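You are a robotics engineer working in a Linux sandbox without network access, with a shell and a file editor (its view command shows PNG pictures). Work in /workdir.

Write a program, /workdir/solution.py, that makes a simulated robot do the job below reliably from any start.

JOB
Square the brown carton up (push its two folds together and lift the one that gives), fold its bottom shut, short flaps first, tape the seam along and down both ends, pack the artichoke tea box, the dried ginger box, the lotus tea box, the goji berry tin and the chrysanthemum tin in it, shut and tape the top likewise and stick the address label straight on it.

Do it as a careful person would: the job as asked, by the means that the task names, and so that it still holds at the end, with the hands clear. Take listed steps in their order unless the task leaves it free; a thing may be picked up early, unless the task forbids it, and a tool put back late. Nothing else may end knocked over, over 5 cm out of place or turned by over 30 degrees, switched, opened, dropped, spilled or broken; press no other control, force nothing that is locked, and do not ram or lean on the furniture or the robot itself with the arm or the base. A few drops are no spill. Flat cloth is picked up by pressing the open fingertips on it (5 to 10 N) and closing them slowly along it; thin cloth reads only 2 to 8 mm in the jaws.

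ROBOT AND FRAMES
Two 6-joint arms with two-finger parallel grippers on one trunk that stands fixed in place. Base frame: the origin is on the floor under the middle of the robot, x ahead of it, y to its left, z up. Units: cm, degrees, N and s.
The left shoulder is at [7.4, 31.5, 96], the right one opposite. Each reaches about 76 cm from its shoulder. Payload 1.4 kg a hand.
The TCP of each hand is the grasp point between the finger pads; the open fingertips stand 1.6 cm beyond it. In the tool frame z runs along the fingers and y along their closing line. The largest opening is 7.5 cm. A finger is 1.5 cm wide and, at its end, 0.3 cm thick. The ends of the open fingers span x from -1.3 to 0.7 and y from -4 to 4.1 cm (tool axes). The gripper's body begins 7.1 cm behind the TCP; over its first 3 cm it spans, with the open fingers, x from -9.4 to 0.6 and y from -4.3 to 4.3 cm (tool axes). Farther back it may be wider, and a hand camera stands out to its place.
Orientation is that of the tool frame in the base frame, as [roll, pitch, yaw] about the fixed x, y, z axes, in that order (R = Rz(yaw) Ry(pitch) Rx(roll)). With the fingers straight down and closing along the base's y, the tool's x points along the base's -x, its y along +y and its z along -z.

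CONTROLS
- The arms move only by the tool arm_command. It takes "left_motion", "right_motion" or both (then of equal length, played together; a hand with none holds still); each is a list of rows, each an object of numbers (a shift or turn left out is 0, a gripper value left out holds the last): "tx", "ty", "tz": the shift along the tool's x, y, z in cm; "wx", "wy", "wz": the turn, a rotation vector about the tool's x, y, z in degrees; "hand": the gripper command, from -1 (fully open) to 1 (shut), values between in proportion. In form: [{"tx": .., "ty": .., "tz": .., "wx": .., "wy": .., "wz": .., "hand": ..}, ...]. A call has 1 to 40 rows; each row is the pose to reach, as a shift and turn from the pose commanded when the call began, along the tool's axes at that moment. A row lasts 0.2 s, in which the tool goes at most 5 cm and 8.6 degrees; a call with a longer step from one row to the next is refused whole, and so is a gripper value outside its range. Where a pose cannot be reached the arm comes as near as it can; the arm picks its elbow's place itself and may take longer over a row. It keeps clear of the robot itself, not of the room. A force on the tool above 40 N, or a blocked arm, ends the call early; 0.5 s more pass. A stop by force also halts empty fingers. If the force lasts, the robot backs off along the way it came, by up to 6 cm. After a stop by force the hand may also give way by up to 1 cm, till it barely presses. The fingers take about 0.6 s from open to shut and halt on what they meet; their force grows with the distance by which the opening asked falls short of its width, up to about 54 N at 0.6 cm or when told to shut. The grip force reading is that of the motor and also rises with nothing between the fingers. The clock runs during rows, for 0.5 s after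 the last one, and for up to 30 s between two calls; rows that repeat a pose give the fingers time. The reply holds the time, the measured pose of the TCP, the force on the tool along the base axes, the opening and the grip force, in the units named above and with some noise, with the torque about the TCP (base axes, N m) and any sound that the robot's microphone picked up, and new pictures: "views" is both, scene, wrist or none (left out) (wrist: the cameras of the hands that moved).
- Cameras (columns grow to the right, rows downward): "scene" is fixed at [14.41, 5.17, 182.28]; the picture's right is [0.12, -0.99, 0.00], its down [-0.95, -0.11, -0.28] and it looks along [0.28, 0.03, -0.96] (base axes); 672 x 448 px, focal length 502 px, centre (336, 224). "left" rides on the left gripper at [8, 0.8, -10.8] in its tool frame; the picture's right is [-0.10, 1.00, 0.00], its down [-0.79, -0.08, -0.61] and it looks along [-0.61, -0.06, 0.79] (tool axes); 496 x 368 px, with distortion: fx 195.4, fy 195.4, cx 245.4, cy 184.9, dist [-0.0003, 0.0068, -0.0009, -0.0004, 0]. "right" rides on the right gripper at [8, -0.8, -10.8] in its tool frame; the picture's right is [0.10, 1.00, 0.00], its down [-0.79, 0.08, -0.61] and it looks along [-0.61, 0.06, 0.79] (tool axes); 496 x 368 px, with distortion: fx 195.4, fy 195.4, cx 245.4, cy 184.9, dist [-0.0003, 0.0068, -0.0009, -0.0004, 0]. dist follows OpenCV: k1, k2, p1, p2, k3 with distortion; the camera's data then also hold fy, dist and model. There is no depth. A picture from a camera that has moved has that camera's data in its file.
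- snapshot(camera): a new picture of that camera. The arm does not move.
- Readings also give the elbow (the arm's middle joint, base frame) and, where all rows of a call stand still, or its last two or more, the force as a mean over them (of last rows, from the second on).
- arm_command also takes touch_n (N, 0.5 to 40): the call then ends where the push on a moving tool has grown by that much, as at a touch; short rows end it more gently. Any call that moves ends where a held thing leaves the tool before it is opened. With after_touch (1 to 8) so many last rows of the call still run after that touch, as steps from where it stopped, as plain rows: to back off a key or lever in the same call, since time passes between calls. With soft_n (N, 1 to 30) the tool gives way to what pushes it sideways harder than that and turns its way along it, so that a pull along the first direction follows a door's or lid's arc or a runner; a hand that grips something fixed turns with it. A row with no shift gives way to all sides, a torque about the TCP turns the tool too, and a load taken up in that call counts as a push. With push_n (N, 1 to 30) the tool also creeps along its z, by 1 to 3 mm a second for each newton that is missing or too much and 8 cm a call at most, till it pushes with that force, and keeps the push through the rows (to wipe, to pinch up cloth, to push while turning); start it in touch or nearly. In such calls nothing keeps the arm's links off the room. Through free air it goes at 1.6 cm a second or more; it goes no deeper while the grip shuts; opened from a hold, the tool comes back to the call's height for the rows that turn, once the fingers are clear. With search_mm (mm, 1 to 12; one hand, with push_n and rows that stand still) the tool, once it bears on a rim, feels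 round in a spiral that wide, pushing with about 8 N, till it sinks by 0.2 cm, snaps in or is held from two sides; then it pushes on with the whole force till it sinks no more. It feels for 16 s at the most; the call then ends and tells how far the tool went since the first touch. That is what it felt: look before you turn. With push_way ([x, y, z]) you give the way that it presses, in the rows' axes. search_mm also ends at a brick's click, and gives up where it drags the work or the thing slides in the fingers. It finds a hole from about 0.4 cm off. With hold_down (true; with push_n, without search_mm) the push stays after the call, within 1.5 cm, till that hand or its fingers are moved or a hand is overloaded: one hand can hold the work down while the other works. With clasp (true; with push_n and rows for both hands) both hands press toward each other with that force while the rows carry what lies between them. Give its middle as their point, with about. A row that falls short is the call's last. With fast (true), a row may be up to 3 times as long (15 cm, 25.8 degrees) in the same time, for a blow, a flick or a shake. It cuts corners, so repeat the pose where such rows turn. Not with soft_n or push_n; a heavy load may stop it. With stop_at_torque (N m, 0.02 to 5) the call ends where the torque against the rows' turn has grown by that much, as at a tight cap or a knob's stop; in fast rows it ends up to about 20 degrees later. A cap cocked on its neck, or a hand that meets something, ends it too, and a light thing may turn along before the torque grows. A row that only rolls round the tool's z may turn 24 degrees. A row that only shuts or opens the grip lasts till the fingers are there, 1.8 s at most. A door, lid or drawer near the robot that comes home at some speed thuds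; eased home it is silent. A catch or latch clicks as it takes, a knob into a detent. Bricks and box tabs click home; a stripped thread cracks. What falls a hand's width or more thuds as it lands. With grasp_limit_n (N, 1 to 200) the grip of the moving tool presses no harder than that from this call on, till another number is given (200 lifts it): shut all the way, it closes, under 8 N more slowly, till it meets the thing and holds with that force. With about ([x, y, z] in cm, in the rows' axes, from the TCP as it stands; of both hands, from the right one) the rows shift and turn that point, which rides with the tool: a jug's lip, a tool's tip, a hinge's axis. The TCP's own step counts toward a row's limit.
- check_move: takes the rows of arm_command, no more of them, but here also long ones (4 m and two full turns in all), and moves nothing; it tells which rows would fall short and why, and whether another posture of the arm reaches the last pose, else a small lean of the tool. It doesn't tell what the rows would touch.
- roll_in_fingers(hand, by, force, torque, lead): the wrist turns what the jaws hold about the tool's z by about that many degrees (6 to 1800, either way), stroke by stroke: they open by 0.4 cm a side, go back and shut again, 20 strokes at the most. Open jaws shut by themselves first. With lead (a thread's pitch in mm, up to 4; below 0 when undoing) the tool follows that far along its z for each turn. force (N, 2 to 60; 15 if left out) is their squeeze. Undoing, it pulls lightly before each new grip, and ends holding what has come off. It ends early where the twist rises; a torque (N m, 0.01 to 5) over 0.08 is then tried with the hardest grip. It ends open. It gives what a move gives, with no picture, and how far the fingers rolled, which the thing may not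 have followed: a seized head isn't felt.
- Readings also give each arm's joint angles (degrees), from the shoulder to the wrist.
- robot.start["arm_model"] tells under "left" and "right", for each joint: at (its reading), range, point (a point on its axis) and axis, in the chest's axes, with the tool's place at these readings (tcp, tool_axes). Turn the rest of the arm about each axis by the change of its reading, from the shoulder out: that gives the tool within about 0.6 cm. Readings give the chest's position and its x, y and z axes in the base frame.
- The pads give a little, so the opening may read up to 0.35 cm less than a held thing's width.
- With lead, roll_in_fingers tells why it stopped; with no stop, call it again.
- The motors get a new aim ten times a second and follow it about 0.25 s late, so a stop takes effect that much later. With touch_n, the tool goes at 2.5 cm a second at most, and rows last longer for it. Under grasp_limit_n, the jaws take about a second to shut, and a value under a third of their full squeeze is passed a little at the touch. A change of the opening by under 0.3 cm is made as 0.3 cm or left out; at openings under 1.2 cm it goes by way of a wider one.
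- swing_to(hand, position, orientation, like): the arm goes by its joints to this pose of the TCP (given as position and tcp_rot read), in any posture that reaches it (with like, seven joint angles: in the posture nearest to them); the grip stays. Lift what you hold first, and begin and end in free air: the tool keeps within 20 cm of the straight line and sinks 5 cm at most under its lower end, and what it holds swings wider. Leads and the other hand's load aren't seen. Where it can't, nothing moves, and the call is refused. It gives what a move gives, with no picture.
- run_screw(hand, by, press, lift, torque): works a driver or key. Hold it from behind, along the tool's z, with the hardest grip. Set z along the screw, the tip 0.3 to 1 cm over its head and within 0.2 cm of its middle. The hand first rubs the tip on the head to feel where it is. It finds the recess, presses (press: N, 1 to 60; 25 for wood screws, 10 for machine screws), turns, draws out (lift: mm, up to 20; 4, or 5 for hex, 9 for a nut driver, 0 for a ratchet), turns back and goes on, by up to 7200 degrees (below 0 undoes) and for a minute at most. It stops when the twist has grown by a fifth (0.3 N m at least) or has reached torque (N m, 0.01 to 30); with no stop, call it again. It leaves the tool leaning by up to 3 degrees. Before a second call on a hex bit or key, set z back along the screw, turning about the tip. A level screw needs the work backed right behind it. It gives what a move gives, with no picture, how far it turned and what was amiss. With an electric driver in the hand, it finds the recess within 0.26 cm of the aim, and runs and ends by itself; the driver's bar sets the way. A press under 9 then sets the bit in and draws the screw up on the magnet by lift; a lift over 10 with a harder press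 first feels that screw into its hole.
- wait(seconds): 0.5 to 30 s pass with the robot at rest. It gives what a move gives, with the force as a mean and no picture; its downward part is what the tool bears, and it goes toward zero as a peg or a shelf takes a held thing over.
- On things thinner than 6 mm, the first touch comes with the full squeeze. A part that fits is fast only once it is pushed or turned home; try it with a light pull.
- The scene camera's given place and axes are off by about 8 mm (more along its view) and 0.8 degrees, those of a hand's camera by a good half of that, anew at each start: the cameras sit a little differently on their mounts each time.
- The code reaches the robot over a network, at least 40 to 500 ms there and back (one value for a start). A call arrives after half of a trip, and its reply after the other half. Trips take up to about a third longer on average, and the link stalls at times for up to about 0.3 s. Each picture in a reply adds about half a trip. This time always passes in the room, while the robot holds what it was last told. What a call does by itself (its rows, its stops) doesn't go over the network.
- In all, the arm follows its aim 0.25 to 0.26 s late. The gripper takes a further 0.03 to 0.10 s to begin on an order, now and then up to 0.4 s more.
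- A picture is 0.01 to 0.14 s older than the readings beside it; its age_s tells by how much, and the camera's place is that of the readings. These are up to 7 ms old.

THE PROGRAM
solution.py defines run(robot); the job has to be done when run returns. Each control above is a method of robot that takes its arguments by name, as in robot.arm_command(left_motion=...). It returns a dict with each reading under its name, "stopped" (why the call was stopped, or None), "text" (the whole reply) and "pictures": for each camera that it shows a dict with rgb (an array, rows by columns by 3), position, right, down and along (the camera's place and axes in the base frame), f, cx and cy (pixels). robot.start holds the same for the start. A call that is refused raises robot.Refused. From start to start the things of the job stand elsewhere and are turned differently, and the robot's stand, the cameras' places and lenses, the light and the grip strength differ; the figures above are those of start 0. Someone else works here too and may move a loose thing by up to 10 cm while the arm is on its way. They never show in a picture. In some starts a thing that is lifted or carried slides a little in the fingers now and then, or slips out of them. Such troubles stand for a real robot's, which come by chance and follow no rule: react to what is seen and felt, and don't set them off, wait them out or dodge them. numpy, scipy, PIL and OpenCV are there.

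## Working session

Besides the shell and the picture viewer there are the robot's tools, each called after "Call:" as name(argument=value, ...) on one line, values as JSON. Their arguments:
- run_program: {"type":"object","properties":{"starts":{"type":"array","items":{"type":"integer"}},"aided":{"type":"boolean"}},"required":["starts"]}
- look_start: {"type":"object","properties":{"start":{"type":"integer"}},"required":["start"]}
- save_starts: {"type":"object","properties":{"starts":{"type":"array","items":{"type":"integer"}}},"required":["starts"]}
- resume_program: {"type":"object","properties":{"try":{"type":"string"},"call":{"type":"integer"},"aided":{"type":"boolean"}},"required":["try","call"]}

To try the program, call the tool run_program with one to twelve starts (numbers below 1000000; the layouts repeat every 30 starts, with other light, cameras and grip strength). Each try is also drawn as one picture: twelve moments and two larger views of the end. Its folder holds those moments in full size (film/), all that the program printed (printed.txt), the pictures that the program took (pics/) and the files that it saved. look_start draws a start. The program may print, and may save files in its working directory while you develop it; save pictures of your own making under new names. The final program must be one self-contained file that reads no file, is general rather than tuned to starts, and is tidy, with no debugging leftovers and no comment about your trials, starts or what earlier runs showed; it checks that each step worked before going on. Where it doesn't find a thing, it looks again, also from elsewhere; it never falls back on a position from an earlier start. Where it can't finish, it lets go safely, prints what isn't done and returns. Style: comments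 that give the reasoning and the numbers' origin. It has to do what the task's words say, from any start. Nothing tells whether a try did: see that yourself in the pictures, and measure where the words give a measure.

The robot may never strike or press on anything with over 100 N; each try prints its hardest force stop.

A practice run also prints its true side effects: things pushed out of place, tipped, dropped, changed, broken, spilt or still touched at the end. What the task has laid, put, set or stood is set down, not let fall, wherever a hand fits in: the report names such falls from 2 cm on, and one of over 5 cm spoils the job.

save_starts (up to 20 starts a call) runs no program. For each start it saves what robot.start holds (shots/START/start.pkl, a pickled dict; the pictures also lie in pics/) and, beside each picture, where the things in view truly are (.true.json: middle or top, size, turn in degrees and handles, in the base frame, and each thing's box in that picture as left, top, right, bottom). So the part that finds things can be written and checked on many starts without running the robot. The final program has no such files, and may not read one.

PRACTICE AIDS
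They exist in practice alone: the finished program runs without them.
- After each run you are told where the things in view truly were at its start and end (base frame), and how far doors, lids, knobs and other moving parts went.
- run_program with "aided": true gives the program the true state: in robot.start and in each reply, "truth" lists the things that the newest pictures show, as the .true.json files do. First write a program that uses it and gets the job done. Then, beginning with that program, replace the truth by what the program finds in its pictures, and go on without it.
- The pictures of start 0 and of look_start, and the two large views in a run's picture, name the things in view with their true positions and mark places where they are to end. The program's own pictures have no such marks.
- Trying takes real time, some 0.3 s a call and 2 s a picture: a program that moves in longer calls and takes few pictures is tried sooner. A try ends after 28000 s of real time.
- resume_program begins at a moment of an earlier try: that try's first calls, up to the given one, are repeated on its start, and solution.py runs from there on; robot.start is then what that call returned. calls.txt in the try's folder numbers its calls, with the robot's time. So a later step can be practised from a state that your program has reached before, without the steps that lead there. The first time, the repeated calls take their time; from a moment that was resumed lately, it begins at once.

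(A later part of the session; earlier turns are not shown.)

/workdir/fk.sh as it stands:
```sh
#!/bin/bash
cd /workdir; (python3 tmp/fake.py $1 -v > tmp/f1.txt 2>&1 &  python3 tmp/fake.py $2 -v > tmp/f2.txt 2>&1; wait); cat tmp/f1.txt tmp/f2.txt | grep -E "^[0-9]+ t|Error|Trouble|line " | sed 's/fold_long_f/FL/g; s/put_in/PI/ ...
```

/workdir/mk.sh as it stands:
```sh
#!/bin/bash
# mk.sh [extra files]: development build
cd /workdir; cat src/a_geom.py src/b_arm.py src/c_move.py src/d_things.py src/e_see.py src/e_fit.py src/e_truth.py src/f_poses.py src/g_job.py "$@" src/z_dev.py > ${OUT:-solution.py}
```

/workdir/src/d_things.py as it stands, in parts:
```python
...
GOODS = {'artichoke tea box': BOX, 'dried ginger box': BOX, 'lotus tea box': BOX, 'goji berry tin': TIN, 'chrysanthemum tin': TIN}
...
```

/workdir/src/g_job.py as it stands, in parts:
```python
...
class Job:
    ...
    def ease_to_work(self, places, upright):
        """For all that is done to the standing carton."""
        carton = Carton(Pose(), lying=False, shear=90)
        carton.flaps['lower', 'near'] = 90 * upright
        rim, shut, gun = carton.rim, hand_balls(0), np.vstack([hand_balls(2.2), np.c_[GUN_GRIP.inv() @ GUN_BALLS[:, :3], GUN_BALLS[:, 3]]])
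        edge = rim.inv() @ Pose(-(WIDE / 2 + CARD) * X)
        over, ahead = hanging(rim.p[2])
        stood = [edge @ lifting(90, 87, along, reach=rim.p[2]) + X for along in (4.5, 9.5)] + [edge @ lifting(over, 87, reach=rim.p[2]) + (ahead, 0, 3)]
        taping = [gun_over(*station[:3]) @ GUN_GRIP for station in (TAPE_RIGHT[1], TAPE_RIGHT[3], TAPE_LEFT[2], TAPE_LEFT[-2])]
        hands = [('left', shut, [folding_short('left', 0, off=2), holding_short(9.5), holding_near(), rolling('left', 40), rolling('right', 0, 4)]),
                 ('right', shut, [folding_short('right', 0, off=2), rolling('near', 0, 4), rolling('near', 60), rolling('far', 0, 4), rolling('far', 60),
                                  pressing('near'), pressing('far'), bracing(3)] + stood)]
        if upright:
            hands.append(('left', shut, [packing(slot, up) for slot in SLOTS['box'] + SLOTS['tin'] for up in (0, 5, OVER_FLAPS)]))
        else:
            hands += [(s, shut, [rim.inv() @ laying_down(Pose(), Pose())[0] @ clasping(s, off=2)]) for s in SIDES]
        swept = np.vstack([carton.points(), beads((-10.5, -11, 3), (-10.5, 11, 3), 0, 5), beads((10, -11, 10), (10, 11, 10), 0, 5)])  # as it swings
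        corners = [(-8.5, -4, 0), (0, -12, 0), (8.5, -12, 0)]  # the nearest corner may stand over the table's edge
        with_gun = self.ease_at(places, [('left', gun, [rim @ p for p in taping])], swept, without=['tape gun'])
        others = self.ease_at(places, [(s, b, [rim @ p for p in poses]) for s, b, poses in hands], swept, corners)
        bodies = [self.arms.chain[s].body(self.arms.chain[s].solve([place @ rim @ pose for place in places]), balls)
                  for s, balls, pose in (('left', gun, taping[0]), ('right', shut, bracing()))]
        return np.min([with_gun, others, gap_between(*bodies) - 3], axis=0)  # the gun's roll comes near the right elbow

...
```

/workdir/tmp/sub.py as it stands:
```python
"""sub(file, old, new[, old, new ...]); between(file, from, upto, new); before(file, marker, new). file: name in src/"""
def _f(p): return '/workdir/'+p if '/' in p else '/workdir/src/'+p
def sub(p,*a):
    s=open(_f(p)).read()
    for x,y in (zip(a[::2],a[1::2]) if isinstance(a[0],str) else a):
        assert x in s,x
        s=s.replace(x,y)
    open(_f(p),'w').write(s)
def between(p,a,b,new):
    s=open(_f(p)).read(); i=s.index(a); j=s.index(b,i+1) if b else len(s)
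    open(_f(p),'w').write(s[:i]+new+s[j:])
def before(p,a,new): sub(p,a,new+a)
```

```bash
cd /workdir/tmp && python3 - <<'EOF'
from sub import *
sub('g_job.py', "swept, without=['tape gun'])\n", "swept, without=['tape gun', *(GOODS if upright else ())])\n")
EOF
cd .. && ./mk.sh /dev/null && time ./fk.sh 0:15 15:30 420; cat tmp/rec.out | tail -1
```

```text
0 t719 E 3.0 3.0 1.8 5.3 4.0 2.4 2.0 3.4 3.3 G 0.9 1.9 0.9 1.5 1.6 5.7 reach_for:l.11x11x6=0.5 reach_for:l.8x5x4=0.4 approachT:l.j3=3.0 reach_forT:l.j3=3.3 stick_label:arms=2.3
1 t708 E 1.6 1.7 1.8 3.7 4.1 2.4 1.8 4.8 3.0 G 0.5 2.6 1.0 2.1 1.7 1.3 reach_for:l.11x11x6=0.0 reach_for:l.8x5x4=0.5 reach_forT:l.j4=4.0 stick_label:arms=2.3
2 t707 E 2.8 1.7 1.8 3.8 4.1 2.4 1.8 3.3 3.2 G 0.9 0.4 2.4 1.9 3.3 4.4 drag_into_p:r.11x8x0=0.5 reach_for:l.11x11x6=0.4 PI:l.11x11x6=0.4 stick_label:arms=2.2
3 t717 E 2.8 1.8 1.8 3.8 4.1 2.4 1.8 3.3 3.2 G 0.7 2.1 1.0 2.2 1.5 4.3 drag_into_p:r.11x8x0=0.0 reach_for:l.11x11x6=0.2 reach_for:l.8x5x4=0.5 approachT:l.j3=3.2 reach_forT:l.j3=3.2 stick_label:arms=2.2
4 t715 E 0.8 0.8 0.7 5.4 3.2 1.1 1.0 3.2 3.1 G 0.7 1.7 1.0 2.2 1.5 2.0 PF:l.11x11x6=-0.0 run_gun:l.1x43x31=-0.6 approachT:r.24x84x5=0.4 reach_for:l.11x11x6=0.2 reach_for:l.8x5x4=0.5 approachT:l.j4=3.9 reach_forT:l.j4=3.8 stick_label:arms=2.2
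5 t718 E 1.8 1.9 1.8 3.8 4.1 2.4 1.8 4.8 3.0 G 0.7 2.5 1.0 2.2 1.5 5.1 reach_for:l.11x11x6=0.2 reach_for:l.8x5x4=0.5 approachT:l.j4=3.8 stick_label:arms=2.2
6 t719 E 1.6 0.7 1.1 3.2 3.6 1.5 1.1 4.6 3.7 G 0.7 2.5 0.9 2.2 1.6 3.1 reach_for:l.11x11x6=0.2 reach_forT:l.j4=4.0 reach_for:l.8x5x4=0.4 approachT:l.j4=3.8 stick_label:arms=2.3
7 t716 E 0.2 0.7 0.7 5.4 3.2 1.0 1.0 3.2 3.1 G 0.7 2.1 1.0 2.2 1.6 2.6 approachT:r.24x84x5=0.2 PF:l.11x11x6=-0.1 PF:r.24x84x5=0.2 PF:r.11x8x0=-0.4 PF:r.12x12x8=-0.7 overbend:l.11x11x6=-0.1 overbend:l.5x5x4=0.1 run_gun:l.1x43x31=-0.6 reach_for:l.11x11x6=0.2 reach_for:l.8x5x4=0.5 approachT:l.j4=4.0 stick_label:arms=2.3
8 t721 E 2.9 3.0 1.8 5.3 4.0 2.4 2.0 3.4 3.3 G 0.7 2.0 0.9 1.9 1.8 5.9 reach_for:l.11x11x6=0.2 reach_for:l.8x5x4=0.5 approachT:l.j4=3.8 stick_label:arms=2.3
9 t710 E 2.8 3.0 1.9 5.2 4.0 2.0 1.8 3.4 3.6 G 0.7 2.2 1.0 2.2 1.5 5.9 reach_for:l.11x11x6=0.2 reach_for:l.8x5x4=0.5 approachT:l.j4=3.9 stick_label:arms=2.3
10 t720 E 3.0 3.0 1.8 5.3 4.0 2.4 2.0 3.2 3.3 G 0.7 2.0 0.9 1.9 1.8 5.2 reach_for:l.11x11x6=0.2 reach_for:l.8x5x4=0.4 approachT:l.j4=3.8 stick_label:arms=2.2
11 t720 E 2.2 3.0 1.8 2.9 4.0 2.4 1.9 3.3 3.1 G 0.7 2.5 0.9 2.5 1.8 5.4 reach_for:l.11x11x6=0.2 reach_forT:l.j4=3.7 reach_for:l.8x5x4=0.4 approachT:l.j4=3.8 stick_label:arms=2.3
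12 t723 E 3.0 3.0 1.9 5.2 3.9 2.0 1.8 3.3 3.6 G 0.7 2.2 1.0 2.2 1.5 6.4 reach_for:l.11x11x6=0.2 reach_for:l.8x5x4=0.5 approachT:l.j4=3.7 reach_forT:l.j4=3.7 stick_label:arms=2.3
13 t706 E 1.5 0.6 0.6 5.5 3.4 1.0 1.0 4.1 3.1 G 0.7 1.9 1.0 2.2 1.4 3.3 run_gun:l.1x43x31=-0.7 reach_for:l.11x11x6=0.2 reach_for:l.8x5x4=0.5 reach_forT:l.j4=4.0 stick_label:arms=2.3
14 t720 E 3.0 3.0 1.8 5.3 4.1 2.5 2.0 3.4 3.3 G 0.7 2.0 0.9 1.9 1.8 5.8 reach_for:l.11x11x6=0.2 reach_for:l.8x5x4=0.4 approachT:l.j4=3.9 stick_label:arms=2.2
15 t718 E 1.5 1.9 1.8 3.8 4.1 2.4 1.8 3.3 3.2 G 0.6 2.1 1.0 2.2 1.5 5.1 reach_for:l.11x11x6=0.1 reach_for:l.8x5x4=0.5 approachT:l.j3=3.1 reach_forT:l.j3=3.1 stick_label:arms=2.2
16 t721 E 3.0 3.0 1.8 2.9 4.0 2.4 1.9 3.4 3.1 G 0.7 2.5 0.9 2.5 1.8 5.0 reach_for:l.11x11x6=0.2 reach_forT:l.j4=3.6 reach_for:l.8x5x4=0.4 approachT:l.j4=3.7 stick_label:arms=2.3
17 t717 E 0.9 1.7 1.5 7.2 3.8 2.0 1.5 3.4 3.8 G 0.4 1.6 1.0 2.2 1.5 4.4 PF:l.11x11x6=-0.0 reach_for:l.11x11x6=-0.1 reach_for:l.8x5x4=0.5 reach_forT:l.j4=3.8 approachT:l.j4=3.7 stick_label:arms=2.3
18 t723 E 2.4 2.9 1.5 6.4 4.2 2.5 1.6 3.4 3.6 G 0.7 1.4 1.0 1.4 1.6 4.0 reach_for:l.11x11x6=0.2 reach_for:l.8x5x4=0.5 approachT:l.j4=3.8 reach_forT:l.j3=3.2 approachT:l.j3=3.2 stick_label:arms=2.3
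19 t706 E 2.7 3.0 1.8 5.3 3.9 2.4 1.8 3.4 3.9 G 0.9 1.6 1.0 2.0 1.7 2.9 reach_for:l.11x11x6=0.5 reach_for:l.8x5x4=0.4 approachT:l.j4=4.0 stick_label:arms=2.3
20 t707 E 2.1 1.8 1.8 3.7 4.1 2.4 1.8 3.3 3.2 G 0.7 2.1 0.9 2.1 1.5 5.1 reach_for:l.11x11x6=0.2 reach_for:l.8x5x4=0.4 approachT:l.j3=3.8 reach_forT:l.j3=2.8 stick_label:arms=2.3
21 t706 E 0.8 0.7 0.6 5.5 3.5 1.0 1.0 4.0 3.2 G 0.5 1.7 1.0 2.2 1.6 1.4 PF:l.11x11x6=0.0 PF:r.11x8x0=0.4 run_gun:l.1x43x31=-0.7 reach_for:l.11x11x6=0.2 reach_for:l.8x5x4=0.5 stick_label:arms=2.3
22 t721 E 3.0 2.0 1.8 3.9 4.1 2.3 1.8 4.7 3.0 G 0.7 2.5 0.9 2.2 1.5 3.5 surveyT:l.j4=2.8 drag_into_p:r.11x8x0=-0.2 reach_for:l.11x11x6=0.2 reach_for:l.8x5x4=0.4 approachT:l.j4=3.9 reach_forT:l.j4=3.6 stick_label:arms=2.3
23 t703 E 2.0 1.7 1.8 3.7 4.1 2.4 1.8 3.4 3.4 G 0.5 1.8 0.9 2.1 1.5 4.6 reach_for:l.11x11x6=-0.0 reach_for:l.8x5x4=0.4 approachT:l.j4=3.9 approachT:l.j3=3.6 stick_label:arms=2.3
24 t720 E 3.0 3.0 1.9 5.2 4.0 2.0 1.8 3.4 3.6 G 0.9 2.4 0.9 2.5 1.5 4.6 reach_for:l.8x5x4=0.4 reach_forT:l.j4=3.6 approachT:l.j4=3.6 stick_label:arms=2.3
25 t712 E 2.9 3.0 1.9 5.2 4.0 2.2 1.8 3.2 3.6 G 0.7 2.2 1.0 2.2 1.5 3.3 reach_for:l.11x11x6=0.2 reach_for:l.8x5x4=0.5 approachT:l.j4=3.9 stick_label:arms=2.3
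26 t710 E 3.0 3.0 1.9 5.2 4.0 2.2 1.8 3.3 3.6 G 0.7 2.2 1.0 2.2 1.5 5.8 reach_for:l.11x11x6=0.2 reach_for:l.8x5x4=0.5 approachT:l.j4=3.9 stick_label:arms=2.3
27 t710 E 3.0 3.0 1.9 5.2 3.8 2.0 1.8 3.2 3.6 G 0.7 2.2 1.0 2.2 1.5 5.8 reach_for:l.11x11x6=0.2 reach_for:l.8x5x4=0.5 approachT:l.j4=3.9 stick_label:arms=2.3
28 t723 E 3.0 3.0 1.9 5.2 3.9 2.2 1.8 3.2 3.6 G 0.7 2.2 1.0 2.2 1.5 5.8 reach_for:l.11x11x6=0.2 reach_for:l.8x5x4=0.5 approachT:l.j4=3.7 reach_forT:l.j4=3.7 stick_label:arms=2.3
29 t710 E 3.0 3.0 1.9 5.2 3.9 2.0 1.8 3.3 3.6 G 0.7 2.2 1.0 2.2 1.5 5.8 reach_for:l.11x11x6=0.2 reach_for:l.8x5x4=0.5 approachT:l.j4=3.9 stick_label:arms=2.3
031_start7 58
real	3m22.156s
user	6m23.356s
sys	0m7.294s
```

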